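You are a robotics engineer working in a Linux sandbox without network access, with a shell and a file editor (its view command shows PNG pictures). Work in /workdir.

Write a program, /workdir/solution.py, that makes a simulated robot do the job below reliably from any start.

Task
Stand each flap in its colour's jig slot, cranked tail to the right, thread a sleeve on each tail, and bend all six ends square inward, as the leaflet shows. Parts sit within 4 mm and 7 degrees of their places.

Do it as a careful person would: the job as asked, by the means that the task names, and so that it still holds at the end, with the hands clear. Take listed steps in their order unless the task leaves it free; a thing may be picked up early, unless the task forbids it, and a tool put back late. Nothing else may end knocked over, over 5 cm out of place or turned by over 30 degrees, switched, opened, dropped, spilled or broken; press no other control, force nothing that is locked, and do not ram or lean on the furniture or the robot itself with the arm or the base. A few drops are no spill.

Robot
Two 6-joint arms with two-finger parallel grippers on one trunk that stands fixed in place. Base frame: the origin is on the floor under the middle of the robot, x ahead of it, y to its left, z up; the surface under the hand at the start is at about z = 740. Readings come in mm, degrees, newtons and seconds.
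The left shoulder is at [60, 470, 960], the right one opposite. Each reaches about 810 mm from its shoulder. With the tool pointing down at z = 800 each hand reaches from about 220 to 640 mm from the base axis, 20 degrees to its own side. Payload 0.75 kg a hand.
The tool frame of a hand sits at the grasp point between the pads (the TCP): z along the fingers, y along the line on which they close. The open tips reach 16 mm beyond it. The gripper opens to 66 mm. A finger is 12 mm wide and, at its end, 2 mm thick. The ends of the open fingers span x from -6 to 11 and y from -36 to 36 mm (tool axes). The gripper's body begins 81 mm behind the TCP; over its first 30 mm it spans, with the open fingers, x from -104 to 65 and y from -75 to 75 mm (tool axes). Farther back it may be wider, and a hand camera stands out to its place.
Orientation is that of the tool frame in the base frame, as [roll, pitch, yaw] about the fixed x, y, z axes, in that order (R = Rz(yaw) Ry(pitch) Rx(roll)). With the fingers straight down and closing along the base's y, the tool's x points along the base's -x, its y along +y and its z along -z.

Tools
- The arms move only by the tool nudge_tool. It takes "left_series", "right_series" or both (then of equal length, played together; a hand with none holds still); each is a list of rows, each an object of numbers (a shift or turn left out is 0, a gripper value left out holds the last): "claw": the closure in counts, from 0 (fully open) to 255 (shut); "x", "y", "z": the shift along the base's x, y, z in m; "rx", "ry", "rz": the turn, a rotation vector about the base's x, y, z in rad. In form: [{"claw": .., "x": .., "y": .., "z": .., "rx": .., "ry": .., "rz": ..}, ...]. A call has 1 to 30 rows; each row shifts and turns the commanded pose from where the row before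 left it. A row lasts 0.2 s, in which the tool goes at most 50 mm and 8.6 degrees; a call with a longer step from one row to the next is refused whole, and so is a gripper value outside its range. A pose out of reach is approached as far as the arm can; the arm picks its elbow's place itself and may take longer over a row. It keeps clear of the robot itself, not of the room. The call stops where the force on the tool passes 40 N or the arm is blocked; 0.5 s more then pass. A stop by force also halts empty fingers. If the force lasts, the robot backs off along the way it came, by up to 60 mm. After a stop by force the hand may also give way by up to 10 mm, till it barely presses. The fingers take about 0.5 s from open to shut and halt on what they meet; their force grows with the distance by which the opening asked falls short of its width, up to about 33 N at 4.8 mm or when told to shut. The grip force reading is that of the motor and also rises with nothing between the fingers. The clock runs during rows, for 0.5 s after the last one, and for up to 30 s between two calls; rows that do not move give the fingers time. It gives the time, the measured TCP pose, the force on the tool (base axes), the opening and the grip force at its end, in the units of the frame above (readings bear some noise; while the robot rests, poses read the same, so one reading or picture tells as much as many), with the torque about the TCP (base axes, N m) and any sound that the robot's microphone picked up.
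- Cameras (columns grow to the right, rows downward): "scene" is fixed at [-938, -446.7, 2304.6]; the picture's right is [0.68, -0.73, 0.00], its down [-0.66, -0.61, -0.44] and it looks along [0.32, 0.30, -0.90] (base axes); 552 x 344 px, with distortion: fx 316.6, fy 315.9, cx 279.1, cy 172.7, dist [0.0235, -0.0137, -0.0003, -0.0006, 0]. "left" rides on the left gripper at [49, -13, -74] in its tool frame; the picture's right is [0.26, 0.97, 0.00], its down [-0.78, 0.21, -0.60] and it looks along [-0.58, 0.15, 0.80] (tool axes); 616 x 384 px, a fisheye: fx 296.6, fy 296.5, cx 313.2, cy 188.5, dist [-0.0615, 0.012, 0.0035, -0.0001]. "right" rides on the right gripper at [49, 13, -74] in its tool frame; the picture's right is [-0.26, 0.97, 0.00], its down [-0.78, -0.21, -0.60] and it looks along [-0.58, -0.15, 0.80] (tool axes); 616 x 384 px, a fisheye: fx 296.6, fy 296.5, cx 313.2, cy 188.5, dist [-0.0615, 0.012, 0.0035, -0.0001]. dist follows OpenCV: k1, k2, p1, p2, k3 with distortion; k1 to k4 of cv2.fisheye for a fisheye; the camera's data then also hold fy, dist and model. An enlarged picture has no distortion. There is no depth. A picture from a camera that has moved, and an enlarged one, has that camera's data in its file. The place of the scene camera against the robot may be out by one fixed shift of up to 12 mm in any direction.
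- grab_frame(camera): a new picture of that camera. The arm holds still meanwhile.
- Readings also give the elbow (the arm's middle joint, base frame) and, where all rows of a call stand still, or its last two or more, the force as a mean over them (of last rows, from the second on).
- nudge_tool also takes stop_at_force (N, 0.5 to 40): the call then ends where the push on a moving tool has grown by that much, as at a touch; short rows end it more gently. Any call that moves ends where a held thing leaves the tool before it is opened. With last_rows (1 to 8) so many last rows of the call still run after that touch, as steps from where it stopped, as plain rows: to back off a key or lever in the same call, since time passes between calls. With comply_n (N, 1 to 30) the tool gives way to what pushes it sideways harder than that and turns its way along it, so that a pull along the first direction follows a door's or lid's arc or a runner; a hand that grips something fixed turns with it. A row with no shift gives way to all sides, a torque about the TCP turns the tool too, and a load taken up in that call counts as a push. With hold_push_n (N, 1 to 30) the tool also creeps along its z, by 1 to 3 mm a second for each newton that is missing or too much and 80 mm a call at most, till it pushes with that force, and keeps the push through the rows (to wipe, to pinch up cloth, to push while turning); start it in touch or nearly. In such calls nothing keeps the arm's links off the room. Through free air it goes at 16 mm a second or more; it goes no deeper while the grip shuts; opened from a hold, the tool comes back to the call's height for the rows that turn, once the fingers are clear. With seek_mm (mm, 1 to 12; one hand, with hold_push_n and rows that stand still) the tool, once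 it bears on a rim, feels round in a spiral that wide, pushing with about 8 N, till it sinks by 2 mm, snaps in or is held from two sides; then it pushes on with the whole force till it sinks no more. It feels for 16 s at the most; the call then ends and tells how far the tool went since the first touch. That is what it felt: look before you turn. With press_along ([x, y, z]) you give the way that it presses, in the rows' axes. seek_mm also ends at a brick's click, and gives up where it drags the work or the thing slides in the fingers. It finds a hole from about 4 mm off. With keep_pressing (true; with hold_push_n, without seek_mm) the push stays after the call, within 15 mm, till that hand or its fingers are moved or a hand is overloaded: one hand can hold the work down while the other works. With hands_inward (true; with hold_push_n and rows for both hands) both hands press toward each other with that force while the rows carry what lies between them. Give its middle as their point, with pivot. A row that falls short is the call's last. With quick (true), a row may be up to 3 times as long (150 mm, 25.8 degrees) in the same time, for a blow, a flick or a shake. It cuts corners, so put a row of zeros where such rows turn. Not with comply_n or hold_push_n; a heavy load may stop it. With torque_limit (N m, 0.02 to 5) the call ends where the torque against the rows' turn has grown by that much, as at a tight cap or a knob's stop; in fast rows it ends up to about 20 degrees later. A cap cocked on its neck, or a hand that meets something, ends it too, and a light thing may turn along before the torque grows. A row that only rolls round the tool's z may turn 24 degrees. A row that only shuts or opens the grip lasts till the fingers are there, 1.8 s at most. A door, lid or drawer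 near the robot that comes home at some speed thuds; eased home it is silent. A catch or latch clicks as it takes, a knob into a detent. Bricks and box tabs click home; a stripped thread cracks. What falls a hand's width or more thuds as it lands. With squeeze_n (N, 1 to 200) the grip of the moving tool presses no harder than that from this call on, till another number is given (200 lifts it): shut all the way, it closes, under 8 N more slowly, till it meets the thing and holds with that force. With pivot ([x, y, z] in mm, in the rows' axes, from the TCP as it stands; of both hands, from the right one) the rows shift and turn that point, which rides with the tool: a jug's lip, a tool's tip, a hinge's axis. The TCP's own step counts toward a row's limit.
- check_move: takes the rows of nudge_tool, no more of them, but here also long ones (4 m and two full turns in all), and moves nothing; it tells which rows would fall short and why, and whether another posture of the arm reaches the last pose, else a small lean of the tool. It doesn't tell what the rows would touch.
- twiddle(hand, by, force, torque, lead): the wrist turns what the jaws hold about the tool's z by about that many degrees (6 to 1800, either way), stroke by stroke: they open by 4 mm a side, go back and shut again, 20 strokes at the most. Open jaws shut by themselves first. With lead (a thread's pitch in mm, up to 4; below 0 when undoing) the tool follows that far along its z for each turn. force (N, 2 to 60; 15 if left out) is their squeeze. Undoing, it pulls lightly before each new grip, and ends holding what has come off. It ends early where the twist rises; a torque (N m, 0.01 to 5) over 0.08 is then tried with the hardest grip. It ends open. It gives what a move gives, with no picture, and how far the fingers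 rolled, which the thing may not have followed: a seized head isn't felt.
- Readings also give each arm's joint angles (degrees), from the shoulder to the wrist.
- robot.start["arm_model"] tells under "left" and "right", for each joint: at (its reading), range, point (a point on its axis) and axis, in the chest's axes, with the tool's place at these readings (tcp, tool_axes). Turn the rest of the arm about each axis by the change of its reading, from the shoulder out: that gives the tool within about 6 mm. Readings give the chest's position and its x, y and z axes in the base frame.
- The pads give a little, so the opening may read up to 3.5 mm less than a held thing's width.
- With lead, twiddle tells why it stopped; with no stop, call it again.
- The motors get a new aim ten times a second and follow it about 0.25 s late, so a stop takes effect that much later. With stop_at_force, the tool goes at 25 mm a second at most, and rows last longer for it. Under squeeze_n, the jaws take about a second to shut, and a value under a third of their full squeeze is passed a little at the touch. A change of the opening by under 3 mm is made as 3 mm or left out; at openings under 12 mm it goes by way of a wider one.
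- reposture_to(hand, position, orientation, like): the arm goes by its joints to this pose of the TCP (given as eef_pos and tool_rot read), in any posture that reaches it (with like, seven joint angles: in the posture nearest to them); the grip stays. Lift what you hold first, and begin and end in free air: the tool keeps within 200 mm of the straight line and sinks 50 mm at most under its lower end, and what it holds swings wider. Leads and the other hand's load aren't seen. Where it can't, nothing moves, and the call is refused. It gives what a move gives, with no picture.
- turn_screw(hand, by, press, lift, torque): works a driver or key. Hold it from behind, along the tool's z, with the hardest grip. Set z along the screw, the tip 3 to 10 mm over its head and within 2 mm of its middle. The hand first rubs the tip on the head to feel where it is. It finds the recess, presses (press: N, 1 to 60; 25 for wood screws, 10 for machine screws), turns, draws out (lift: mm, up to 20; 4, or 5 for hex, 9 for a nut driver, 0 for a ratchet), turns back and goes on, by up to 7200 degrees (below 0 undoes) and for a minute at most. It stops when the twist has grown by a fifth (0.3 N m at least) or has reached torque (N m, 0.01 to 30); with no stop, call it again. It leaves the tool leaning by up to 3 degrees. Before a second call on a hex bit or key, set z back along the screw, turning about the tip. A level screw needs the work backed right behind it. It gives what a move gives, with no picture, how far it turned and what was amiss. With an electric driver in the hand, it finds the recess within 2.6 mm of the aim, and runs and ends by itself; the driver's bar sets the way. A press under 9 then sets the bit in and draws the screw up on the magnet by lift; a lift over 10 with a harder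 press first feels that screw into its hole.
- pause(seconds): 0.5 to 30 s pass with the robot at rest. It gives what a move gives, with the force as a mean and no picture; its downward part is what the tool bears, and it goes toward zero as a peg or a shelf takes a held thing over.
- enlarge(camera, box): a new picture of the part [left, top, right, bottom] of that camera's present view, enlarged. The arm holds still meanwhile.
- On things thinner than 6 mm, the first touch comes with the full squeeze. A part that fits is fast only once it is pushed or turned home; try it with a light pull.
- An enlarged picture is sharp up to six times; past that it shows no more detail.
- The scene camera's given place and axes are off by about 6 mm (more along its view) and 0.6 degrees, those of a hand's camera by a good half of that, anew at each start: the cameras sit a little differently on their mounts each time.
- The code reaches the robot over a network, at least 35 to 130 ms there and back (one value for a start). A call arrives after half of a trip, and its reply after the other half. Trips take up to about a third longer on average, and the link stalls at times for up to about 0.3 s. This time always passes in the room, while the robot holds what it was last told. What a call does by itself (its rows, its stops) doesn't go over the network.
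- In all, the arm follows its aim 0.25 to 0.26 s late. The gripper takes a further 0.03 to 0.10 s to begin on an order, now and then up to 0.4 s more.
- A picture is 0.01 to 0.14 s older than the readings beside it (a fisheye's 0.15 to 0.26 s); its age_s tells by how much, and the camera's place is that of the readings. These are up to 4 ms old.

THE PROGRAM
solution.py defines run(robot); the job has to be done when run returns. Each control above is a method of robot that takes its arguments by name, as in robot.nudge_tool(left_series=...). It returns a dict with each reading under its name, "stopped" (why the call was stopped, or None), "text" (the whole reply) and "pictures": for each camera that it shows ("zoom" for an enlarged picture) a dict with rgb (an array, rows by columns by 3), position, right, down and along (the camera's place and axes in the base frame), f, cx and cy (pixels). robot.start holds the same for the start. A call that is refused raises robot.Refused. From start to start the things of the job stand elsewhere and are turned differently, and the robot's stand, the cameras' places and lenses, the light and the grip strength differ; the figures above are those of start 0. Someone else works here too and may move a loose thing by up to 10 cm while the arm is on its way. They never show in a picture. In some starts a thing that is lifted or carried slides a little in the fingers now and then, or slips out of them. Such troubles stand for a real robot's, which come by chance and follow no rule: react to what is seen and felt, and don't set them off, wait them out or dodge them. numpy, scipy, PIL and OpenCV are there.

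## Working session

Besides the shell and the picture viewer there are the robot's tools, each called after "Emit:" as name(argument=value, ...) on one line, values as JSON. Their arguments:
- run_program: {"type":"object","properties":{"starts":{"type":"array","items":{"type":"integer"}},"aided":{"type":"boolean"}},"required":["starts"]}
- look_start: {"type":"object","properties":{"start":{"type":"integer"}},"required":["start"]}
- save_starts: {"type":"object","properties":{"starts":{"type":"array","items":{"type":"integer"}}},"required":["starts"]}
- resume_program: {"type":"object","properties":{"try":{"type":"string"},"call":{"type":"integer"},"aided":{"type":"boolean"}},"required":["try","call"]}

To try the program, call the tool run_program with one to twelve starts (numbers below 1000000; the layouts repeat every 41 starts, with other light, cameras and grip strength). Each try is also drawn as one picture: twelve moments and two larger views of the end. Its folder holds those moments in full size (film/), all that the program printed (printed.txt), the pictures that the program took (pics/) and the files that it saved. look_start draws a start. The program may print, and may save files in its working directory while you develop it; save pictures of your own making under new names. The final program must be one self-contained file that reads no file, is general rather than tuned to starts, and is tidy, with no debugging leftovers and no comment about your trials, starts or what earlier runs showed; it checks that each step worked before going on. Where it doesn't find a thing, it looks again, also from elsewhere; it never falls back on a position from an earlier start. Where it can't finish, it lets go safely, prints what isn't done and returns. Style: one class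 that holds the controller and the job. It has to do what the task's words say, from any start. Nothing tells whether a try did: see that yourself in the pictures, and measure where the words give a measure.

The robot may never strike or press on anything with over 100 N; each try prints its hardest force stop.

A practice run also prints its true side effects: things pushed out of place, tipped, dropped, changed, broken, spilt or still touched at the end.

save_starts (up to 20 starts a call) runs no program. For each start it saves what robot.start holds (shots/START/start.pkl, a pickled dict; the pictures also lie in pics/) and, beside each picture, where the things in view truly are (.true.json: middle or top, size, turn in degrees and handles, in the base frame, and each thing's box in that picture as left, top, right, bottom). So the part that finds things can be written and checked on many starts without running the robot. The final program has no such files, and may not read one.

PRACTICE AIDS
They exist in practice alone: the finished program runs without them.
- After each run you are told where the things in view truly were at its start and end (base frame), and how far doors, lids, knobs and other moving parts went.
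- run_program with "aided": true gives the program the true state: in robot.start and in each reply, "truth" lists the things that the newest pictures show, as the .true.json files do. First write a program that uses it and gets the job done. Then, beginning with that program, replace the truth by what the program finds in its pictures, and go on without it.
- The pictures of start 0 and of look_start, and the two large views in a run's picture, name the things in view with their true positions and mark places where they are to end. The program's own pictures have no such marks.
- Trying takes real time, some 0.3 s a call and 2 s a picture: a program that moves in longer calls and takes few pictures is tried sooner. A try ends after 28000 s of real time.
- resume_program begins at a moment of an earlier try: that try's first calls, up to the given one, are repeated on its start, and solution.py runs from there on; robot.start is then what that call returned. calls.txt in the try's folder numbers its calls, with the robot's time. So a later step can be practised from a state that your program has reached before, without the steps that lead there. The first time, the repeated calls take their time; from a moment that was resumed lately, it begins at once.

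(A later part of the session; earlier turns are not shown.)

```bash
cd /workdir && ls && cat solution.py && wc -l job.py && ls runs | tail -5 && df -h . | tail -1
```

```text
__pycache__
base.py
best.py
dev.py
drop.py
ed.py
fake.py
fing.py
fing2.py
fit4.py
fitlib.py
geo.py
hs.py
job.py
kin.py
kin2.py
kin2gap.py
kin3.py
lg.sh
mont.py
mv.py
off.py
old
ov.py
peek.py
pics
poses.pkl
poses2.pkl
rp.py
rp2.py
runs
sheet.py
sheetg.py
shots
solution.py
st.py
st2.py
st3.py
stages.py
start0
stub.py
t1.py
t2.py
t3.py
t4.py
t5.py
t6.py
t7.py
t8.py
v.png
v2.png
import sys; sys.path.insert(0,'/workdir')
from drop import *
T=lambda *a:True
def run(robot): go(robot,cp=('026_start62','prep'),stop='stood2',cls=flapdrops([('pick_flap',T,.35),('insert_flap',lambda s,a,g:len(g)==2,.3),('pick_flap',T,.45),('insert_flap',lambda s,a,g:len(g)==2,.0),('insert_flap',lambda s,a,g:abs((g[0]@a.held)[2,3]-43)<1,1)]))
1385 job.py
031_start62
032_start62
033_start62
034_start62
035_start62
/dev/vda        252G   18G   64G  22% /
```

```bash
cd /workdir && sed -n 1,480p job.py
```

```text
"""Stand three flaps in their jig, thread a sleeve on each tail and bend the six ends inward.

Lengths are in mm. The work frame has its origin in the middle of the jig plate's top, x away
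from the robot and z up. A hand's frame has the tool's axes and its origin between the fingertips.
A flap's frame has its origin in the middle of its foot, x toward the tail and z up.
"""
from contextlib import suppress
from types import SimpleNamespace

import cv2
import numpy as np
from numpy.linalg import inv, norm
from scipy.linalg import block_diag
from scipy.optimize import linear_sum_assignment
from scipy.spatial.transform import Rotation

DEG = np.pi / 180


# ---------------------------------------------------------------- poses

def frame(p=(0, 0, 0), R=np.eye(3)):
    T = np.eye(4)
    T[:3, :3], T[:3, 3] = R, p
    return T


def shift(x=0, y=0, z=0):
    return frame((x, y, z))


def turn(axes, degrees):
    return frame(R=Rotation.from_euler(axes, degrees, degrees=True).as_matrix())


def screw(x):
    """The pose for a shift x[:3] and a rotation vector x[3:6]."""
    return frame(x[:3], cv2.Rodrigues(np.array(x[3:6], float))[0])


def unscrew(T):
    return np.r_[T[:3, 3], Rotation.from_matrix(T[:3, :3]).as_rotvec()]


def carry(T, P):
    return np.asarray(P, float) @ T[:3, :3].T + T[:3, 3]


def unit(v):
    return v / np.maximum(norm(v, axis=-1, keepdims=True), 1e-9)


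def pointing(place, heading, tilt):
    """A hand at a place that points along a heading, tilted up from straight down, camera below."""
    return frame(place) @ turn('z', heading) @ turn('y', 180 - tilt)


def spread(*sigmas):
    return np.diag(np.hstack(sigmas) ** 2)


def about(point, cov):
    """The covariance of a pose whose turns in cov are about a point other than its origin."""
    jacobian = np.eye(len(cov))
    jacobian[:3, 3:6] = np.cross(np.eye(3), point)
    return jacobian @ cov @ jacobian.T


def along(pose, cov):
    """The covariance, in a pose's own axes, of shifts and turns that cov gives in the axes round it."""
    axes = block_diag(pose[:3, :3], pose[:3, :3])
    return axes.T @ cov @ axes


def slopes(function, x, steps):
    """The Jacobian of a function by finite steps, one column for each row of steps."""
    base = function(x)
    return np.array([(function(x + 1e-3 * step) - base) * 1e3 for step in steps]).T


# ---------------------------------------------------------------- outlines
# An outline has a row for each sample of an edge or a wire: place (0:3), direction (3:6), the
# normals of the faces that meet there (6:12; zero if it shows all round) and the wire's radius (12).

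def line(a, b, faces=((0, 0, 0), (0, 0, 0)), radius=0.0, step=3.0):
    a, b = np.array(a, float), np.array(b, float)
    n = max(1, round(norm(b - a) / step))
    rest = np.r_[unit(b - a), faces[0], faces[1], radius]
    return np.c_[a + np.outer((np.arange(n) + 0.5) / n, b - a), np.tile(rest, (n, 1))]


def box(low, high, step=3.0):
    """The outline of a box that stands on something, or of a label if it is flat."""
    (x0, y0, z0), (x1, y1, z1) = low, high
    corners = [(x0, y0), (x1, y0), (x1, y1), (x0, y1)]
    sides = [(0, -1, 0), (1, 0, 0), (0, 1, 0), (-1, 0, 0)]
    rows = []
    for i, side in enumerate(sides):
        a, b = corners[i], corners[(i + 1) % 4]
        rows.append(line((*a, z1), (*b, z1), ((0, 0, 1), side), step=step))
        if z1 > z0:
            rows.append(line((*a, z0), (*b, z0), (side, side), step=step))
            rows.append(line((*a, z0), (*a, z1), (side, sides[i - 1]), step=step))
    return np.vstack(rows)


def wire(points, radius, step=2.0):
    """A wire through points (x, z) of a flap's plane."""
    return np.vstack([line((a[0], 0, a[1]), (b[0], 0, b[1]), radius=radius, step=step)
                      for a, b in zip(points, points[1:])])


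def ring(radius, height, faces, sides=12, per_side=3):
    """A regular polygon round the z axis; each face's normal is given by its outward and upward parts."""
    x, y = radius * np.cos(np.pi / sides), radius * np.sin(np.pi / sides)
    side = line((x, -y, height), (x, y, height), [(out, 0, up) for out, up in faces], step=2 * y / per_side)
    return np.vstack([placed(turn('z', 360 * k / sides), side) for k in range(sides)])


def placed(T, outline):
    turned = outline[:, 3:12].reshape(-1, 3) @ T[:3, :3].T
    return np.c_[carry(T, outline[:, :3]), turned.reshape(-1, 9), outline[:, 12]]


def in_sight(eye, outline, solids):
    """Which samples face the eye and lie behind none of the solids, each a pose and a box in it."""
    to_eye = unit(eye - outline[:, :3])
    facing = np.maximum((to_eye * outline[:, 6:9]).sum(1), (to_eye * outline[:, 9:12]).sum(1))
    seen = (facing > 0.08) | ~outline[:, 6:12].any(1)
    for pose, low, high in solids:
        origin = carry(inv(pose), eye)
        ray = carry(inv(pose), outline[:, :3]) - origin + 1e-9
        a, b = (np.add(low, 0.4) - origin) / ray, (np.subtract(high, 0.4) - origin) / ray
        near, far = np.minimum(a, b).max(1), np.maximum(a, b).min(1)
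        seen &= (near > far) | (near > 1) | (far < 0)
    return seen


def finger_corners(width, side, back):
    """A finger's cross-section at some way back from its tip: inner and outer far, inner and outer near."""
    inner, outer = width / 2 - 0.2 + 0.099 * back, width / 2 + 1.52 + 0.459 * back
    return np.array([(x, side * y, -back) for x in (-4.92 - 0.358 * back, 4.92 + 0.189 * back) for y in (inner, outer)])


def finger_outline(width):
    rows = []
    for side in (1, -1):
        tip, root = finger_corners(width, side, 0), finger_corners(width, side, 36)
        rows += [line(tip[0], root[0], step=1.5), line(tip[3], root[3], step=1.5),
                 line(tip[0], tip[2], step=0.7), line(tip[2], tip[3], step=0.8)]
    return np.vstack(rows)


# ---------------------------------------------------------------- fitting outlines to enlarged pictures

def pixels(pic, P):
    """Where points, given in the camera's axes, lie in the picture."""
    return P[..., :2] / np.maximum(P[..., 2:3], 1.0) * pic.f + pic.centre


def drawn(pic, outline):
    """Pixels, normals and half widths of an outline given in the camera's axes."""
    uv = pixels(pic, outline[:, :3])
    normal = unit(pixels(pic, outline[:, :3] + 0.1 * outline[:, 3:6]) - uv)[:, ::-1] * (1, -1)
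    across = unit(np.cross(outline[:, :3], outline[:, 3:6])) * outline[:, 12:]
    return uv, normal, np.abs(((pixels(pic, outline[:, :3] + across) - uv) * normal).sum(1))


def sample(image, uv, border=cv2.BORDER_REPLICATE):
    grid = np.asarray(uv, np.float32).reshape(len(uv), -1, 2)
    out = cv2.remap(image, grid[..., 0], grid[..., 1], cv2.INTER_LINEAR, borderMode=border)
    return out.reshape(uv.shape[:-1] + image.shape[2:])


def unmasked(pic, uv):
    return sample(pic.free, uv, cv2.BORDER_CONSTANT) > 0.5


def tones(rgb):
    """Log brightness and two colour contrasts, so that light and shade matter little."""
    r, g, b = cv2.split(np.log(cv2.GaussianBlur(rgb.astype(np.float32), (0, 0), 0.8) + 25))
    return np.dstack([(r + g + b) / 3, 1.2 * (r - b), 2 * g - r - b])


def responses(pic, uv, normal, half, offsets):
    """How much the picture looks like each sample's edge or wire at each offset along its normal."""
    tangent = normal[:, ::-1] * (1, -1)

    def contrast(at):
        middle = uv[:, None] + at[..., None] * normal[:, None]
        change = sum(side * sample(pic.tones, middle + (k * tangent + side * normal)[:, None])
                     for k in (-2, 0, 2) for side in (1, -1))
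        return norm(change, axis=-1) / 3

    half = np.where(half > 0, np.maximum(half, 1.2), 0)[:, None]
    first = contrast(offsets - half)
    return np.sqrt(first * contrast(offsets + half)) if half.any() else first


def match(pic, outline, reach):
    """The nearest good match across each sample: its pixel, the normal and a weight."""
    uv, normal, half = drawn(pic, outline)
    step = max(0.5, reach / 16)
    offsets = np.arange(-16, 17) * step
    r = responses(pic, uv, normal, half, offsets)
    peak = np.pad((r[:, 1:-1] >= r[:, :-2]) & (r[:, 1:-1] > r[:, 2:]), ((0, 0), (1, 1)))
    merit = peak * r / (r + 0.25) * np.exp(-0.5 * (offsets / (0.6 * reach)) ** 2)
    i, k = np.arange(len(uv)), np.clip(merit.argmax(1), 1, len(offsets) - 2)
    a, b, c = r[i, k - 1], r[i, k], r[i, k + 1]
    vertex = np.clip(0.5 * (a - c) / np.minimum(a - 2 * b + c, -1e-6), -0.5, 0.5)
    found = uv + (offsets[k] + step * vertex)[:, None] * normal
    return found, normal, (merit[i, k] > 0) * unmasked(pic, uv) * unmasked(pic, found) * b ** 2 / (b ** 2 + 0.08 ** 2)


def on_edges(pic, outline):
    """How many samples of an outline, given in the camera's axes, lie on edges."""
    found, normal, weight = match(pic, outline, 3)
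    return weight[np.abs(((pixels(pic, outline[:, :3]) - found) * normal).sum(1)) < 1.5].sum()


def peaks(score, count, size):
    """The indices of the highest local maxima of a 2-D array."""
    tops = np.argwhere(score >= cv2.dilate(score, np.ones((size, size))))
    return tops[np.argsort(-score[tuple(tops.T)])[:count]]


def best_shifts(pic, outline, reach, count):
    """The shifts of a whole outline in the picture that lay it best on edges."""
    uv, normal, half = drawn(pic, outline[::max(1, len(outline) // 300)])
    offsets = np.arange(-int(1.5 * reach), int(1.5 * reach) + 1.0)
    r = responses(pic, uv, normal, half, offsets)
    r = cv2.GaussianBlur(r / (r + 0.15), (0, 0), sigmaX=2.0, sigmaY=0.01)
    grid = np.stack(np.meshgrid(*[np.arange(-reach, reach + 1, 2.0)] * 2), -1)
    index = np.clip(np.rint(grid @ normal.T - offsets[0]).astype(int), 0, len(offsets) - 1)
    score = r[np.arange(len(uv)), index].mean(-1) * (1 - 0.15 * (norm(grid, axis=-1) / reach) ** 2)
    return [grid[i, j] for i, j in peaks(score, count, 5)]


def fit(pic, model, cov, tries=3, draws=0):
    """Fit an outline, given in the camera's axes by model(x), to a picture; x is 0 within cov beforehand.

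    It begins at 0 and at so many tries of a shift in the picture; while the fit is poor, also from so many draws of x.
    The result has x, its covariance, the share of the unmasked samples that lie on edges and their count.
    """
    root, zero = np.linalg.cholesky(cov), np.zeros(len(cov))
    eye = np.eye(len(cov))
    first = model(zero)
    best = SimpleNamespace(x=zero, cov=cov, share=0.0, count=0, merit=-np.inf, outline=first)
    keep = (first[:, 2] > 15) & (np.abs(pixels(pic, first[:, :3]) / len(pic.rgb) - 0.5).max(1) < 0.65)
    shown = unmasked(pic, pixels(pic, first[:, :3]))[keep]
    if shown.sum() < 8:
        return best

    def spots(y):
        return pixels(pic, model(root @ y)[keep, :3])

    def step(y, found, normal, weight, reach):
        def misses(y):
            return ((spots(y) - found) * normal).sum(1)
        miss, jacobian, change = misses(y), slopes(misses, y, eye), zero
        for part in (2, 3, 4, 5):
            off = (miss + jacobian @ change) / max(reach / part, 0.6)
            w = weight / (1 + off ** 2) ** 2 / max(reach / 3, 1.5) ** 2
            information = jacobian.T @ (jacobian * w[:, None]) + eye
            change = -np.linalg.solve(information, jacobian.T @ (w * miss) + y)
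        return y + change, information, np.abs(miss + jacobian @ change)

    def refined(y, reaches):
        for reach in reaches:
            found, normal, weight = match(pic, model(root @ y)[keep], reach)
            y, information, miss = step(y, found, normal, weight, reach)
        count = unmasked(pic, spots(y)).sum()
        share = (weight * (miss < 1.5)).sum() / max(count, 0.7 * shown.sum())
        return SimpleNamespace(x=root @ y, cov=root @ inv(information) @ root.T, share=share, count=count,
                               merit=share - 0.003 * y @ y, outline=model(root @ y)[keep])

    motion = slopes(lambda y: spots(y)[shown].ravel(), zero, eye)
    doubt = 3 * np.sqrt(2 * np.mean((motion ** 2).sum(1)))
    coarse, fine = [r for r in (20, 14, 10) if r < doubt / 2], [7, 5, 3, 3]
    best = refined(zero, fine)
    if not tries:
        return best
    for start in (zero, *np.random.default_rng(0).normal(size=(draws, len(cov)))):
        for offset in best_shifts(pic, model(root @ start)[keep][shown], np.clip(doubt, 6, 110), tries):
            y = start + np.linalg.solve(motion.T @ motion + eye * shown.sum(), motion.T @ np.tile(offset, shown.sum()))
            best = best_of([best, refined(y, coarse + fine)])
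        if best.share > 0.8 or best.share > 0.6 and doubt < 30:
            break
    return best


def best_of(fits):
    return max(fits, key=lambda found: found.merit)


def likely_poses(pic, camera, outline, poses, xs, ys, slack, count):
    """The poses, shifted over a grid, at which an outline lies best on a picture's edges, give or take slack pixels."""
    dx, dy = (cv2.Sobel(pic.tones, cv2.CV_32F, *order) / 4 for order in ((1, 0), (0, 1)))
    across = np.array([norm(np.cos(a) * dx + np.sin(a) * dy, axis=-1) for a in np.arange(12) * np.pi / 12], np.float32)
    edges = np.maximum(across - 1.5 * np.roll(across, 6, 0), 0)
    edges = [cv2.GaussianBlur(cv2.dilate(e / (e + 0.2), np.ones((2 * slack + 1,) * 2)), (0, 0), slack) for e in edges]
    edges = np.array([e - cv2.GaussianBlur(e, (0, 0), 12) for e in edges]) * pic.free
    score = np.zeros((len(poses), len(xs), len(ys)), np.float32)
    for k, pose in enumerate(poses):
        seen = placed(inv(camera) @ pose, outline(pose))
        for i, x in enumerate(xs):
            P = seen[:, :3] + x * camera[0, :3] + ys[:, None, None] * camera[1, :3]
            uv = pixels(pic, P)
            tangent = pixels(pic, P + 0.1 * seen[:, 3:6]) - uv
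            way = np.rint(np.arctan2(tangent[..., 1], tangent[..., 0]) * 12 / np.pi + 6).astype(int) % 12
            u, v = np.clip(np.rint(uv), 0, len(pic.rgb) - 1).astype(int).transpose(2, 0, 1)
            score[k, i] = edges[way, v, u].mean(1)
    return [shift(xs[i], ys[j]) @ poses[score[:, i, j].argmax()] for i, j in peaks(score.max(0), count, 7)]


# ---------------------------------------------------------------- the things of the job

SLOTS = [shift(0, y, 4) @ turn('z', -90) for y in (130, 0, -130)]
RACKS = [shift(-30, y, -12) for y in (260, 325, 390)]
SLOT_DEPTH = 30
SOLIDS = ([(shift(), (-44.7, -194.6, -12), (44.7, 194.6, 0)), (shift(-30, -330), (-17.7, -90, -12), (17.7, 90, -2))]
          + [(slot, (-52, -12, -4), (52, 12, SLOT_DEPTH)) for slot in SLOTS]
          + [(rack, (-50, -8.8, 0), (50, 8.8, 22)) for rack in RACKS])
LABEL = (-30, -38, -4), (30, -17, -4)
BOARD = (-190, -440, -12), (130, 440, -12)
TABLE = -30
FURNITURE = np.vstack([placed(pose, box(low, high)) for pose, low, high in SOLIDS]
                      + [placed(slot, box(*LABEL)) for slot in SLOTS] + [box(*BOARD, step=12)])

WIRE, PITCH = 0.95, 6.35
MESH = (-42, -2, 0), (42, 2, 78)
CORNERS = [(-40, 106), (-40, 16), (-15, 1), (20, 1), (40, 12), (40, 75.7), (34.7, 83.5), (50, 92.5), (50, 124)]
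FRAME = np.vstack([wire(CORNERS, WIRE), wire([(-38, 76.5), (38, 76.5)], 0.6, step=PITCH / 2)])
END_LENGTH = 32.4
END = np.vstack([wire([(0, 0), (0, END_LENGTH - 1)], WIRE), ring(WIRE, END_LENGTH, ((0, 1), (1, 0)), 10, 1)])
TAIL, LEG = 0, 1
PIVOTS = [shift(50, 0, 124), shift(-40, 0, 106)]
INWARD = [-1, 1]
SLEEVE_SEAT = shift(50, 0, 98.7) @ turn('y', 9)

STRIP, SPARE_PLACE = np.array([-30, -330, -2]), np.array([55, -340, -12])
SLEEVE_HALF, SLEEVE_RADIUS, CHAMFER = 7.58, 4.75, 0.77
SLEEVE_END = np.vstack([ring(SLEEVE_RADIUS, SLEEVE_HALF - CHAMFER, ((1, 0), (0.7, 0.7))),
                        ring(4.07, SLEEVE_HALF, ((0, 1), (0.5, 0.87))),
                        ring(2.52, SLEEVE_HALF, ((0, 1), (0, 1)), per_side=2),
                        ring(2.15, SLEEVE_HALF - 0.39, ((-0.2, 0.98), (-0.2, 0.98)), per_side=2)])
SLEEVE = np.vstack([SLEEVE_END, placed(turn('x', 180), SLEEVE_END)])
SLEEVE_RESTS = [shift(z=SLEEVE_HALF)] + [shift(z=SLEEVE_RADIUS) @ turn('yz', (90, yaw)) for yaw in range(0, 180, 12)]


def end_pose(end, bend):
    """The frame of a flap's end, bent inward by an angle in radians."""
    return PIVOTS[end] @ screw((0, 0, 0, 0, INWARD[end] * bend, 0))


def flap_outline(bends):
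    return np.vstack([FRAME] + [placed(end_pose(end, bends[end]), END) for end in (TAIL, LEG)])


def flap_void(bends):
    """Where the mesh and the ends would go on if the flap were higher than thought."""
    beyond = wire([(0, END_LENGTH + 1), (0, END_LENGTH + PITCH)], WIRE, step=1)
    return np.vstack([wire([(-36, 76.5 + PITCH), (28, 76.5 + PITCH)], 0.6, step=PITCH / 2)]
                     + [placed(end_pose(end, bends[end]), beyond) for end in (TAIL, LEG)])


def upright(pose):
    """A standing flap's pose without its sideways lean."""
    return pose @ shift(z=10) @ screw((0, 0, 0, -np.arcsin(pose[2, 1]), 0, 0)) @ shift(z=-10)


def pinched(held):
    """A flap's pose in a hand once the fingers have pulled its plane into their own."""
    held = screw(np.r_[0, 0, 0, np.cross(held[:3, 1], (0, np.sign(held[1, 1]), 0))]) @ held
    return shift(y=-held[1, 3]) @ held


def swung(point, step, most):
    """Turns of a flap in its own plane about a point, the smaller ones first."""
    angles = sorted(np.arange(-most, most + 1, step), key=abs)[1:]
    return [frame(point) @ turn('y', angle) @ inv(frame(point)) for angle in angles]


def sleeve_outline(eye):
    """A sleeve's outline as seen from an eye in its own frame, which has its origin in its middle."""
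    angles = (np.arange(12) + 0.5) * np.pi / 6
    corners = SLEEVE_RADIUS * np.c_[np.cos(angles), np.sin(angles), 0 * angles]
    bearing = np.cross(corners, eye)[:, 2] / ((eye - corners)[:, :2] @ eye[:2] + 1e-6)
    length = np.array([0, 0, SLEEVE_HALF - CHAMFER])
    sides = [line(corners[k] - length, corners[k] + length, step=1) for k in (bearing.argmin(), bearing.argmax())]
    return np.vstack(sides + [SLEEVE[in_sight(eye, SLEEVE, ())]])


def ground(point):
    """The height of whatever lies under a point."""
    tops = [TABLE]
    for pose, low, high in (*SOLIDS, (shift(), *BOARD)):
        x, y, _ = carry(inv(pose), point)
        if low[0] < x < high[0] and low[1] < y < high[1]:
            tops.append(pose[2, 3] + high[2])
    return max(tops)


def stands(sleeve):
    return abs(sleeve[2, 2]) > 0.7


def resting(sleeve, eye):
    """A sleeve's pose, moved along the line of sight until it rests on what is under it."""
    place = sleeve[:3, 3]
    height = ground(place) + (SLEEVE_HALF if stands(sleeve) else SLEEVE_RADIUS)
    return frame((place - eye) * (height - place[2]) / (place - eye)[2]) @ sleeve


def on_ground(sleeve, doubt):
    """The covariance of a resting sleeve whose place is known within a doubt."""
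    return along(sleeve, spread([doubt] * 3, [0.3 * DEG] * 2, (0.3 if stands(sleeve) else 5) * DEG))


def fit_flap(pic, flap, solids, cov, bend_cov, guesses):
    """The best fit of a flap near its last pose, with its true pose and bends, or None.

    Where the flap is not plainly there, the guesses for how it has moved are tried too.
    """
    def fitted(pose, tries):
        shown = in_sight(pic.camera[:3, 3], placed(pose, flap_outline(flap.bends)), solids)
        found = fit(pic, lambda x: placed(inv(pic.camera) @ pose @ screw(x), flap_outline(flap.bends + x[6:])[shown]),
                    block_diag(cov, bend_cov), tries)
        found.pose, found.bends, found.cov = pose @ screw(found.x), flap.bends + found.x[6:], found.cov[:6, :6]
        moved = unscrew(inv(flap.pose) @ found.pose)
        strays = on_edges(pic, placed(inv(pic.camera) @ found.pose, flap_void(found.bends))) / max(found.count, 60)
        found.good = found.share > 0.5 and found.count >= 25
        found.merit = found.good + found.share - strays - min(0.003 * moved @ inv(cov) @ moved, 0.06)
        return found

    fits = []
    for guess in (shift(), *guesses):
        fits.append(fitted(flap.pose @ guess, 3))
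        if fits[-1].good and fits[-1].share > 0.7:
            break
    if cov[2, 2] > 1:
        fits += [fitted(best_of(fits).pose @ shift(z=z), 0) for z in (-PITCH, PITCH)]
    return best_of(fits) if best_of(fits).good else None


def fit_sleeve(pic, pose, cov):
    """The best fit of a sleeve near a pose, whichever way its flats are turned, with its true pose."""
    fits = []
    for roll in (0, 10, 20):
        rolled = turn('z', roll)
        outline = placed(rolled, sleeve_outline(carry(inv(pose @ rolled), pic.camera[:3, 3])))
        fits.append(fit(pic, lambda x: placed(inv(pic.camera) @ pose @ screw(x), outline), cov, tries=2))
    found = best_of(fits)
    found.pose, found.good = pose @ screw(found.x), found.share > 0.52 and found.count > 40
    return found


def colour(pic, points):
    return np.median(sample(pic.tones, pixels(pic, carry(inv(pic.camera), points))[:, None])[:, 0], axis=0)


# ---------------------------------------------------------------- the robot

JOINTS = [0, 1, 3, 4, 5, 6]
TIP = shift(4, 0, 15.7)
PLATFORM_EDGE = line((200, -700, 845), (200, 700, 845), step=20)
MASSES = np.array([0, 0.8, 0.35, 0.35, 0.1, 0.75])
SAG = np.array([0, 0.165, 0.17, 0.45, 0.25, 0]) * DEG
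FRICTION = np.array([0.27, 0.12, 0.24, 0.18, 0.17, 0.28]) * DEG
LOAD_FRICTION = np.array([0, 0.095, 0.07, 0, 0, 0]) * DEG
LOCAL_ERROR = spread([0.7] * 3, [0.25 * DEG] * 3)
ARM_ERROR = block_diag(spread([1 * DEG] * 3, [2.2 * DEG] * 3), spread([0.3 * DEG] * 3, [1 * DEG] * 3),
                       spread([1] * 3, [0.35 * DEG] * 3), LOCAL_ERROR)
WORK_ERROR = spread(30, 30, 3, 0.1 * DEG, 0.1 * DEG, 4 * DEG)

LEFT_GRIP, RIGHT_GRIP = pointing((-8, 0, 58), 0, 48), pointing((25, 0, 48), 180, 47)
PLIERS = [turn('z', yaw) @ pointing((0, 5.5, 20), 90, 90 - tilt) for tilt in (0, 12) for yaw in (0, -7, 7, -14, 14)]
TIPPED = shift(2.8) @ turn('y', -5)
STAND_OFF = shift(z=-55)
OVERBEND = [5 * DEG, 4 * DEG]
```

```bash
cd /workdir && sed -n 480,930p job.py
```

```text
OVERBEND = [5 * DEG, 4 * DEG]
OVERHEAD = 205
ASIDES = 0, 8, -8, 16, -16, 0
PARKED = {'left': pointing((330, 330, 1050), 0, 10), 'right': pointing((330, -330, 1050), 0, 10)}
WRIST_DOWN, WRIST_UP = np.radians([30, 10, 100, 0, 70, 0]), np.radians([30, 0, 120, 0, -60, 0])
RIGHT_TOUR = [((0, 100, 10), 35, 30, 380), ((0, 0, 10), 85, 35, 380), ((0, -130, 10), 40, 15, 320),
              ((0, -200, 0), -20, 15, 340)]
LEFT_TOUR = [((-20, 230, 0), -40, 30, 430), ((-10, 130, 10), -80, 35, 450), ((-30, 300, 0), -55, 25, 380),
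             ((-30, 300, 0), -10, 25, 380), ((-30, 325, 50), -30, 35, 330)]
SEARCH = [STRIP, *np.array([(-110, -400, -12), (60, -400, -12), (-110, -200, -12), (90, -200, -12),
                            (-110, -30, -12), (90, -30, -12), (-110, 130, -12), (90, 130, -12)])]
HANDOVER = shift(400, 0, 950) @ turn('z', -90)

IN_RACK = spread(1.7, 1, 1, 2 * DEG, 1 * DEG, 1 * DEG)
IN_SLOT = spread(2, 1, 2, 2 * DEG, 1.5 * DEG, 1 * DEG)
LEANING = about((0, 0, 10), spread(1, 0.5, 0.3, 2 * DEG, 0.3 * DEG, 0.5 * DEG))
ON_CRANK = spread(1, 1, 2, 5 * DEG, 5 * DEG, 0.1 * DEG)
DRIFT = spread([0.5] * 3, [0.3 * DEG] * 3)


class Trouble(Exception):
    """A step did not work."""


def need(condition, trouble):
    if not condition:
        raise Trouble(trouble)


class FlapJob:
    """Drives the two arms by what their cameras see.

    The readings miss the true hands by degrees, so a Kalman filter keeps the work frame's pose and, for
    each arm, joint offsets, give under gravity, a fixed error of the hand and an error that holds only
    near the present posture. Every picture of the jig, racks or strip corrects it.
    """

    def __init__(self, robot):
        self.robot, self.reading = robot, robot.start
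        self.left, self.right = self.new_arm('left', 6), self.new_arm('right', 30)
        self.work, self.state, self.cov, self.aside = shift(), np.zeros(54), np.zeros((54, 54)), 0
        self.flaps = [SimpleNamespace(rack=pose, pose=pose, slot=None, bends=np.zeros(2),
                                      carried=False, offered=False, askew=False)
                      for pose in (rack @ turn('x', -3) for rack in RACKS)]

    # ------------------------------------------------------------ kinematics

    def new_arm(self, name, first):
        start, model = self.robot.start, self.robot.start['arm_model'][name]
        chest, lens = np.array(start['chest position']), start['pictures'][name]
        axes = Rotation.from_matrix(np.c_[lens['right'], lens['down'], lens['along']]).as_matrix()
        limits = np.radians(model['range'])[JOINTS]
        limits[2, 0] = 28 * DEG
        return SimpleNamespace(
            name=name, errors=slice(first, first + 24), local=slice(first + 18, first + 24), lens=lens,
            at=np.radians(model['at'])[JOINTS], limits=limits,
            points=np.array(model['point'])[JOINTS] + chest, axes=unit(np.array(model['axis'])[JOINTS]),
            home=frame(model['tcp'] + chest, Rotation.from_matrix(np.transpose(model['tool_axes'])).as_matrix()),
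            mount=inv(self.read_pose(name) @ TIP) @ frame(lens['position'], axes),
            command=None, held=None, looked=np.zeros(6), bias=np.zeros((2, 6)))

    def read_pose(self, name):
        return frame(self.reading[name + '_eef_pos']) @ turn('xyz', self.reading[name + '_tool_rot'])

    def width(self, arm):
        return self.reading[arm.name + '_gripper_width']

    @staticmethod
    def chain(arm, q):
        """The TCP's pose and the joints' axes and points by the maker's model, in the base frame."""
        T, axes, points = np.eye(4), np.empty((6, 3)), np.empty((6, 3))
        for i, (axis, point) in enumerate(zip(arm.axes, arm.points)):
            axes[i], points[i] = T[:3, :3] @ axis, carry(T, point)
            R = cv2.Rodrigues(axis * (q[i] - arm.at[i]))[0]
            T = T @ frame(point - R @ point, R)
        return T @ arm.home, axes, points

    def loads(self, arm, q):
        """The torques of the arm's own weight on its joints, in N m."""
        tcp, axes, points = self.chain(arm, q)
        centres = np.vstack([(points[:5] + points[1:]) / 2, points[5] + tcp[:3, :3] @ (-10, 0, -10)])
        weights = np.triu(np.tile(MASSES * 9.81e-3, (6, 1)))
        moments = weights @ centres - weights.sum(1)[:, None] * points
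        return axes[:, 1] * moments[:, 0] - axes[:, 0] * moments[:, 1]

    def solve(self, arm, forward, goal, q):
        """The joint angles near q at which forward(q) is the goal in the base frame, or None."""
        for _ in range(60):
            now, (_, axes, points) = forward(q), self.chain(arm, q)
            error = np.r_[goal[:3, 3] - now[:3, 3], 200 * unscrew(goal @ inv(now))[3:]]
            if norm(error) < 0.01:
                return q
            jacobian = np.vstack([np.cross(axes, now[:3, 3] - points).T, 200 * axes.T])
            change = np.linalg.solve(jacobian.T @ jacobian + np.eye(6), jacobian.T @ error)
            q = q + change * min(1, 0.3 / np.abs(change).max())
        return None

    def joints(self, arm):
        """The joint angles as read, refined by the finer reading of the pose."""
        q = np.radians(self.reading[arm.name + '_joint angles'])[JOINTS]
        tcp, axes, points = self.chain(arm, q)
        read = self.read_pose(arm.name)
        jacobian = np.vstack([np.cross(axes, tcp[:3, 3] - points).T, 100 * axes.T])
        error = np.r_[read[:3, 3] - tcp[:3, 3], 100 * unscrew(read @ inv(tcp))[3:]]
        return q + np.linalg.solve(jacobian.T @ jacobian + 50 ** 2 * np.eye(6), jacobian.T @ error)

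    def work_frame(self, state=None):
        return self.work @ screw((self.state if state is None else state)[:6])

    def hand(self, arm, q=None, state=None):
        """Where the hand truly is in the work frame."""
        q, state = self.joints(arm) if q is None else q, self.state if state is None else state
        offset, give, fixed, local = state[arm.errors].reshape(4, 6)
        tcp = self.chain(arm, q + offset + give * self.loads(arm, q))[0]
        return inv(self.work_frame(state)) @ tcp @ TIP @ screw(fixed + local)

    def joints_for(self, arm, goal, q=None):
        """The readings at which the hand is at a goal in the work frame, or None if it is out of reach."""
        work = self.work_frame()
        q = self.solve(arm, lambda q: work @ self.hand(arm, q), work @ goal, self.joints(arm) if q is None else q)
        return q if q is not None and self.slack(arm, q) > 1.5 * DEG else None

    @staticmethod
    def slack(arm, q):
        """How far a posture is from the nearest joint limit and from a stretched wrist."""
        return min((q - arm.limits[:, 0]).min(), (arm.limits[:, 1] - q).min(), abs(q[4]) - 8 * DEG)

    # ------------------------------------------------------------ moving

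    def call(self, tool, **arguments):
        try:
            reply = getattr(self.robot, tool)(**arguments)
        except self.robot.Refused as refusal:
            raise Trouble(f'the robot refused a move: {refusal}')
        if 't' in reply:
            self.reading = reply
        return reply

    def reposture(self, arm, q):
        """Go by the joints to a posture in free air; this also makes the commanded pose known."""
        aim = q - SAG * self.loads(arm, q)
        tcp = self.chain(arm, aim)[0]
        angles = Rotation.from_matrix(tcp[:3, :3]).as_euler('xyz', degrees=True)
        arm.command = None
        reply = self.call('reposture_to', hand=arm.name, position=tcp[:3, 3].tolist(), orientation=angles.tolist(),
                          like=np.insert(aim / DEG, 2, 0).tolist())
        if reply['stopped']:
            raise Trouble(f'the {arm.name} arm was stopped: {reply["stopped"]}')
        arm.command = aim

    def play(self, arm, aims):
        """Send the motors through a list of aims, a row for each."""
        rows, last = [], self.chain(arm, arm.command)[0]
        for aim in aims:
            tcp = self.chain(arm, aim)[0]
            step, rotation = tcp[:3, 3] - last[:3, 3], unscrew(tcp @ inv(last))[3:]
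            parts = int(max(norm(step) / 48, norm(rotation) / (8.4 * DEG))) + 1
            row = np.r_[step / 1000, rotation] / parts
            rows += [dict(zip(('x', 'y', 'z', 'rx', 'ry', 'rz'), row.tolist()))] * parts
            last = tcp
        arm.command = None
        for i in range(0, len(rows), 30):
            reply = self.call('nudge_tool', **{arm.name + '_series': rows[i:i + 30]})
            if reply['stopped']:
                raise Trouble(f'the {arm.name} arm was stopped: {reply["stopped"]}')
        arm.command = aims[-1]

    def follow(self, arm, path):
        """Move through joint readings, leading each joint by its sag and friction, and rest unstrained."""
        if arm.command is None:
            self.reposture(arm, self.joints(arm))
        aims, last, way = [], self.joints(arm), np.zeros(6)
        for q in path:
            moves = np.abs(q - last) > 0.1 * DEG
            way, last = np.where(moves, np.sign(q - last), way), np.where(moves, q, last)
            loads = self.loads(arm, q)
            rest = q - SAG * loads - arm.bias.mean(0)
            aims.append(rest + way * (FRICTION + LOAD_FRICTION * np.abs(loads) + (arm.bias[0] - arm.bias[1]) / 2))
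        self.play(arm, aims + [aims[-1], aims[-1], rest])
        self.landed(arm, path[-1], way)

    def landed(self, arm, q, way):
        """Check where a move has ended, and learn from its miss."""
        miss = self.joints(arm) - q
        if np.abs(miss).max() > 4 * DEG:
            arm.command = None
            raise Trouble(f'the {arm.name} arm did not get where it was sent')
        arm.bias += 0.25 * np.clip(miss, -0.4 * DEG, 0.4 * DEG) * np.array([way < 0, way > 0])

    def plan(self, arm, goals, pace, q):
        """The readings along straight lines from q through goals, at most pace mm apart; None if out of reach."""
        path, now = [], self.hand(arm, q)
        for goal in goals:
            step, rotation = goal[:3, 3] - now[:3, 3], unscrew(goal @ inv(now))[3:]
            count = int(max(norm(step), 270 * norm(rotation)) * 1.3 / pace) + 1
            for t in np.arange(1, count + 1) / count:
                t -= 0.3 * np.sin(2 * np.pi * t) / (2 * np.pi)
                q = self.joints_for(arm, frame(now[:3, 3] + t * step, cv2.Rodrigues(t * rotation)[0] @ now[:3, :3]), q)
                if q is None:
                    return None
                path.append(q)
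            now = goal
        return path

    def move(self, arm, *goals, pace=30):
        """Move the hand in straight lines through goals in the work frame."""
        path = self.plan(arm, goals, pace, self.joints(arm))
        need(path, f'a place is out of reach of the {arm.name} arm')
        self.follow(arm, path)

    def settle(self, arm, goal, pace):
        """Move to a goal, and once more if friction has held the hand back."""
        self.move(arm, goal, pace=pace)
        if norm(self.hand(arm)[:3, 3] - goal[:3, 3]) > 2.5:
            self.move(arm, goal, pace=pace)

    def travel(self, arm, *choices):
        """Go to the first of some poses that is well in reach, by way of a height that clears the flaps."""
        for margin in (8 * DEG, 0):
            for goal in choices:
                ways = [shift(z=OVERHEAD - pose[2, 3]) @ pose for pose in (self.hand(arm), goal)
                        if pose[2, 3] < OVERHEAD - 5]
                path = self.plan(arm, ways + [goal], 42, self.joints(arm))
                if path and self.slack(arm, path[-1]) > margin:
                    return self.follow(arm, path)
        raise Trouble(f'a place is out of reach of the {arm.name} arm')

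    def flip_wrist(self, arm, goal, posture):
        """Rise, and go to a goal with the wrist bent the other way."""
        hand = self.hand(arm)
        if hand[2, 3] < 265:
            self.move(arm, shift(z=270 - hand[2, 3]) @ hand)
        q = self.joints_for(arm, goal, posture)
        need(q is not None, f'a place is out of reach of the {arm.name} arm')
        self.reposture(arm, q)

    def park(self, arm):
        if self.joints(arm)[4] < 0:
            self.flip_wrist(arm, self.from_base(PARKED[arm.name]), WRIST_DOWN)
        else:
            self.travel(arm, self.from_base(PARKED[arm.name]))

    def swing(self, arm, point, target):
        """The readings at which a point of the hand is on a target if only the shoulder and the wrist move."""
        def spot(q):
            return carry(self.hand(arm, q), point)
        q, steps = self.joints(arm), np.eye(6)[[1, 3, 4]]
        for _ in range(3):
            q = q + np.linalg.solve(slopes(spot, q, steps), target - spot(q)) @ steps
        return q

    def take_aim(self, arm, point, target, within):
        """Set the wrist so that the shoulder alone will swing a point of the hand down onto a target."""
        for _ in range(10):
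            now, q = self.joints(arm), self.swing(arm, point, target)
            now[1], q[1] = q[1], now[1]
            if norm((carry(self.hand(arm, now), point) - target)[:2]) < within:
                return
            self.follow(arm, [q])

    def dip(self, arm, point, height):
        """Lower a point of the hand to a height by the shoulder alone, so that the other joints keep their aim."""
        def level(q):
            return carry(self.hand(arm, q), point)[2:]
        q, step = self.joints(arm), np.eye(6)[1]
        change = (height - level(q)[0]) / slopes(level, q, [step])[0, 0] * step
        self.follow(arm, [q + part * change for part in (0.35, 0.7, 1)])

    def grip(self, arm, width):
        self.call('nudge_tool', **{arm.name + '_series': [{'claw': int(round(255 * (1 - width / 66)))}] * 3})
        if width > 0:
            arm.held = None
        return self.width(arm)

    def holds(self, arm):
        return arm.held is not None and self.width(arm) > 0.25

    # ------------------------------------------------------------ seeing

    def camera(self, arm):
        return self.hand(arm) @ arm.mount

    def picture(self, arm, ray, half):
        """An enlarged square picture round a ray in the camera's axes, with the gripper masked."""
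        lens, angle = arm.lens, np.arctan2(norm(ray[:2]), ray[2])
        bent = angle * np.polyval([*lens['dist'][::-1], 1], angle ** 2) * unit(ray[:2])
        middle = np.array([lens['cx'], lens['cy']]) + lens['f'] * bent
        u, v = np.clip(np.rint(middle), half, np.array(lens['rgb'].shape[1::-1]) - half).astype(int).tolist()
        zoom = self.call('enlarge', camera=arm.name, box=[u - half, v - half, u + half, v + half])['pictures']['zoom']
        pic = SimpleNamespace(rgb=zoom['rgb'], tones=tones(zoom['rgb']), camera=self.camera(arm),
                              f=zoom['f'], centre=np.array([zoom['cx'], zoom['cy']]))
        free = np.pad(np.ones(np.subtract(pic.rgb.shape[:2], 8), np.float32), 4)
        for side in (1, -1):
            corners = np.vstack([finger_corners(self.width(arm), side, back) for back in (0, 72)])
            hull = cv2.convexHull(np.rint(pixels(pic, carry(inv(arm.mount), corners))).astype(np.int32))
            cv2.fillConvexPoly(free, hull, 0)
            cv2.polylines(free, [hull], True, 0, 8)
        v, u = np.indices(free.shape) - pic.centre[::-1, None, None]
        body = np.array([0.14, 0, 1]) @ arm.mount[:3, :3]
        pic.free = free * (body[0] * u + body[1] * v + body[2] * pic.f > 0)
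        return pic

    def picture_of(self, arm, point, half):
        return self.picture(arm, carry(inv(self.camera(arm)), point), half)

    def span(self, arm, point, radius):
        """Half the size in pixels of a picture that shows everything within a radius of a point."""
        return int(np.clip(arm.lens['f'] * radius / norm(self.camera(arm)[:3, 3] - point), 45, 190))

    def calibrate_mount(self, arm):
        """Find the camera's place on the hand from the outline of the fingers."""
        cov = spread([3] * 3, [0.3 * DEG] * 3)
        for width, half in ((66, 170), (30, 100)):
            self.grip(arm, width)
            pic = self.picture(arm, carry(inv(arm.mount), (-3, 0, -5)), half)
            pic.free[4:-4, 4:-4] = 1
            outline = finger_outline(self.width(arm))
            found = fit(pic, lambda x: placed(inv(arm.mount @ screw(x)), outline), cov)
            if found.share < 0.45:
                raise Trouble(f'the {arm.name} fingers cannot be made out')
            arm.mount, cov = arm.mount @ screw(found.x), found.cov + spread([0.2] * 3, [0.02 * DEG] * 3)
        self.grip(arm, 66)

    def solids(self, but=None):
        return SOLIDS + [(flap.pose, *MESH) for flap in self.flaps if flap is not but]

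    def fit_furniture(self, arm, pic, draws=0, doubt=0.0):
        """Fit the fixed things to a picture; the result has the filter's state as it would be after that.

        With doubt, that part of what the filter has learnt about the arm is taken back first.
        """
        q, state, cov = self.joints(arm), self.state.copy(), self.cov.copy()
        memory = 0.95 * np.exp(-norm(q - arm.looked) / (25 * DEG))
        state[arm.local] *= memory
        cov[arm.local] *= memory
        cov[:, arm.local] *= memory
        cov[arm.local, arm.local] += (1 - memory ** 2) * LOCAL_ERROR
        cov[arm.errors, arm.errors] += doubt * ARM_ERROR
        camera = self.hand(arm, q, state) @ arm.mount
        jacobian = slopes(lambda s: unscrew(inv(camera) @ self.hand(arm, q, s) @ arm.mount), state, np.eye(len(state)))
        expected = jacobian @ cov @ jacobian.T
        outline = FURNITURE[in_sight(camera[:3, 3], FURNITURE, self.solids())]
        found = fit(pic, lambda x: placed(inv(camera @ screw(x)), outline), expected, draws=draws)
        gain = cov @ jacobian.T @ inv(expected)
        state += gain @ found.x
        for _ in range(2):
            state += gain @ unscrew(inv(self.hand(arm, q, state) @ arm.mount) @ camera @ screw(found.x))
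        found.state, found.state_cov = state, cov - gain @ (expected - found.cov) @ gain.T
        return found

    def orient(self, arm, point, half=120):
        """Look toward a point and correct the filter by the fixed things in view; tell if they were seen."""
        pic = self.picture_of(arm, point, half)
        for doubt, share, count in ((0, 0.58, 60), (0.3, 0.7, 150)):
            found = self.fit_furniture(arm, pic, 30, doubt)
            if found.share > share and found.count >= count:
                self.state, self.cov, arm.looked = found.state, found.state_cov, self.joints(arm)
                return True
        return False

    def see_flap(self, arm, flap, point, half, cov, bend=0.5, guesses=()):
        """Look round a point of a flap and correct its pose and bends; give the fit, or None if it isn't seen."""
        pic = self.picture_of(arm, carry(flap.pose, point), half)
        found = fit_flap(pic, flap, self.solids(but=flap), cov, spread(np.ones(2) * bend * DEG), guesses)
        if found:
            flap.pose, flap.bends, found.pic = found.pose, found.bends, pic
        return found

    def see_sleeve(self, arm, pose, cov, half):
        """The true pose of a sleeve that is near a pose, or None if it isn't seen."""
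        found = fit_sleeve(self.picture_of(arm, pose[:3, 3], half), pose, cov)
        return found.pose if found.good else None

    def viewpoint(self, arm, point, heading, tilt, distance):
        """The hand's pose from which its camera sees a point clear of the fingers; it differs at each attempt."""
        pose = pointing(point, heading + self.aside, tilt)
        return pose @ frame(-arm.mount[:3, 3] - distance * unit(np.array([-0.27, 0, 1])))

    def find_jig(self):
        """Find the work frame, and start the filter from it."""
        arm = self.right
        self.state, self.cov = np.zeros(54), block_diag(WORK_ERROR, ARM_ERROR, ARM_ERROR)
        for place in ((390, -250, 1090), (440, -160, 1100), (350, -350, 1100), (400, -60, 1100)):
            self.work = shift()
            self.move(arm, pointing(place, 0, 12))
            pic, tried = self.picture(arm, np.array([0, 0, 1.0]), 190), []
            outline = FURNITURE[in_sight(np.array([-200, 0, 400]), FURNITURE, SOLIDS)][::4]
            poses = [shift(z=770) @ turn('z', yaw) for yaw in range(-24, 25, 4)]
            for self.work in likely_poses(pic, self.camera(arm), lambda pose: outline, poses,
                                          np.arange(320, 700, 6.0), np.arange(-520, 160, 6.0), 2, 4):
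                tried.append((self.fit_furniture(arm, pic), self.work))
            self.work = max(tried, key=lambda pair: pair[0].merit)[1]
            found = self.fit_furniture(arm, pic, 30)
            if found.share > 0.68 and found.count > 300:
                self.state, self.cov, arm.looked = found.state, found.state_cov, self.joints(arm)
                return
        raise Trouble('the jig is not to be seen')

    def from_base(self, pose):
        return inv(self.work_frame()) @ pose

    def outward(self, arm, point):
        """The heading in the work frame from an arm's shoulder to a point."""
        way = point - carry(inv(self.work_frame()), arm.points[1])
        return np.arctan2(way[1], way[0]) / DEG

    def tour(self, arm, views):
        """Calibrate an arm by looking at the fixed things from several sides."""
        good = 0
        for point, heading, tilt, distance in views:
            goal = self.viewpoint(arm, point, heading, tilt, distance)
            if self.joints_for(arm, goal) is not None:
                self.move(arm, goal)
                good += self.orient(arm, point, 150)
        if good < 2:
            raise Trouble(f'the {arm.name} camera cannot make out the jig and racks')

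    def label_colours(self):
        arm, point = self.right, np.array([-28, 0, 0])
        self.move(arm, self.viewpoint(arm, point, 0, 15, 380))
        self.orient(arm, point, 150)
        pic = self.picture_of(arm, point, 150)
        return np.array([colour(pic, carry(slot, line((-20, -28, -4), (20, -28, -4))[:, :3])) for slot in SLOTS])

    def flap_colour(self, flap):
        arm = self.left
        for heading in (None, -45, -15):
            if heading is not None:
                self.travel(arm, self.viewpoint(arm, carry(flap.pose, (0, 0, 70)), heading, 35, 320))
                self.orient(arm, flap.pose[:3, 3], 130)
            found = self.see_flap(arm, flap, (0, 0, 80), 85, IN_RACK)
            if found:
                return colour(found.pic, carry(flap.pose, line((-35, 0, 76.5), (35, 0, 76.5), step=1)[:, :3]))
        raise Trouble('a flap is not to be seen in its rack')

    def prepare(self):
        """Calibrate the cameras and the arms, and give each flap the slot of its colour."""
        for arm in (self.left, self.right):
            self.park(arm)
            self.calibrate_mount(arm)
        self.find_jig()
        self.tour(self.right, RIGHT_TOUR)
        labels = self.label_colours()
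        self.park(self.right)
        self.tour(self.left, LEFT_TOUR)
        meshes = np.array([self.flap_colour(flap) for flap in self.flaps])
        unlike = norm((labels - labels.mean(0))[:, None] - (meshes - meshes.mean(0)), axis=-1) ** 2
        self.flaps = [self.flaps[i] for i in linear_sum_assignment(unlike)[1]]
        for flap, slot in zip(self.flaps, SLOTS):
            flap.slot = slot
```

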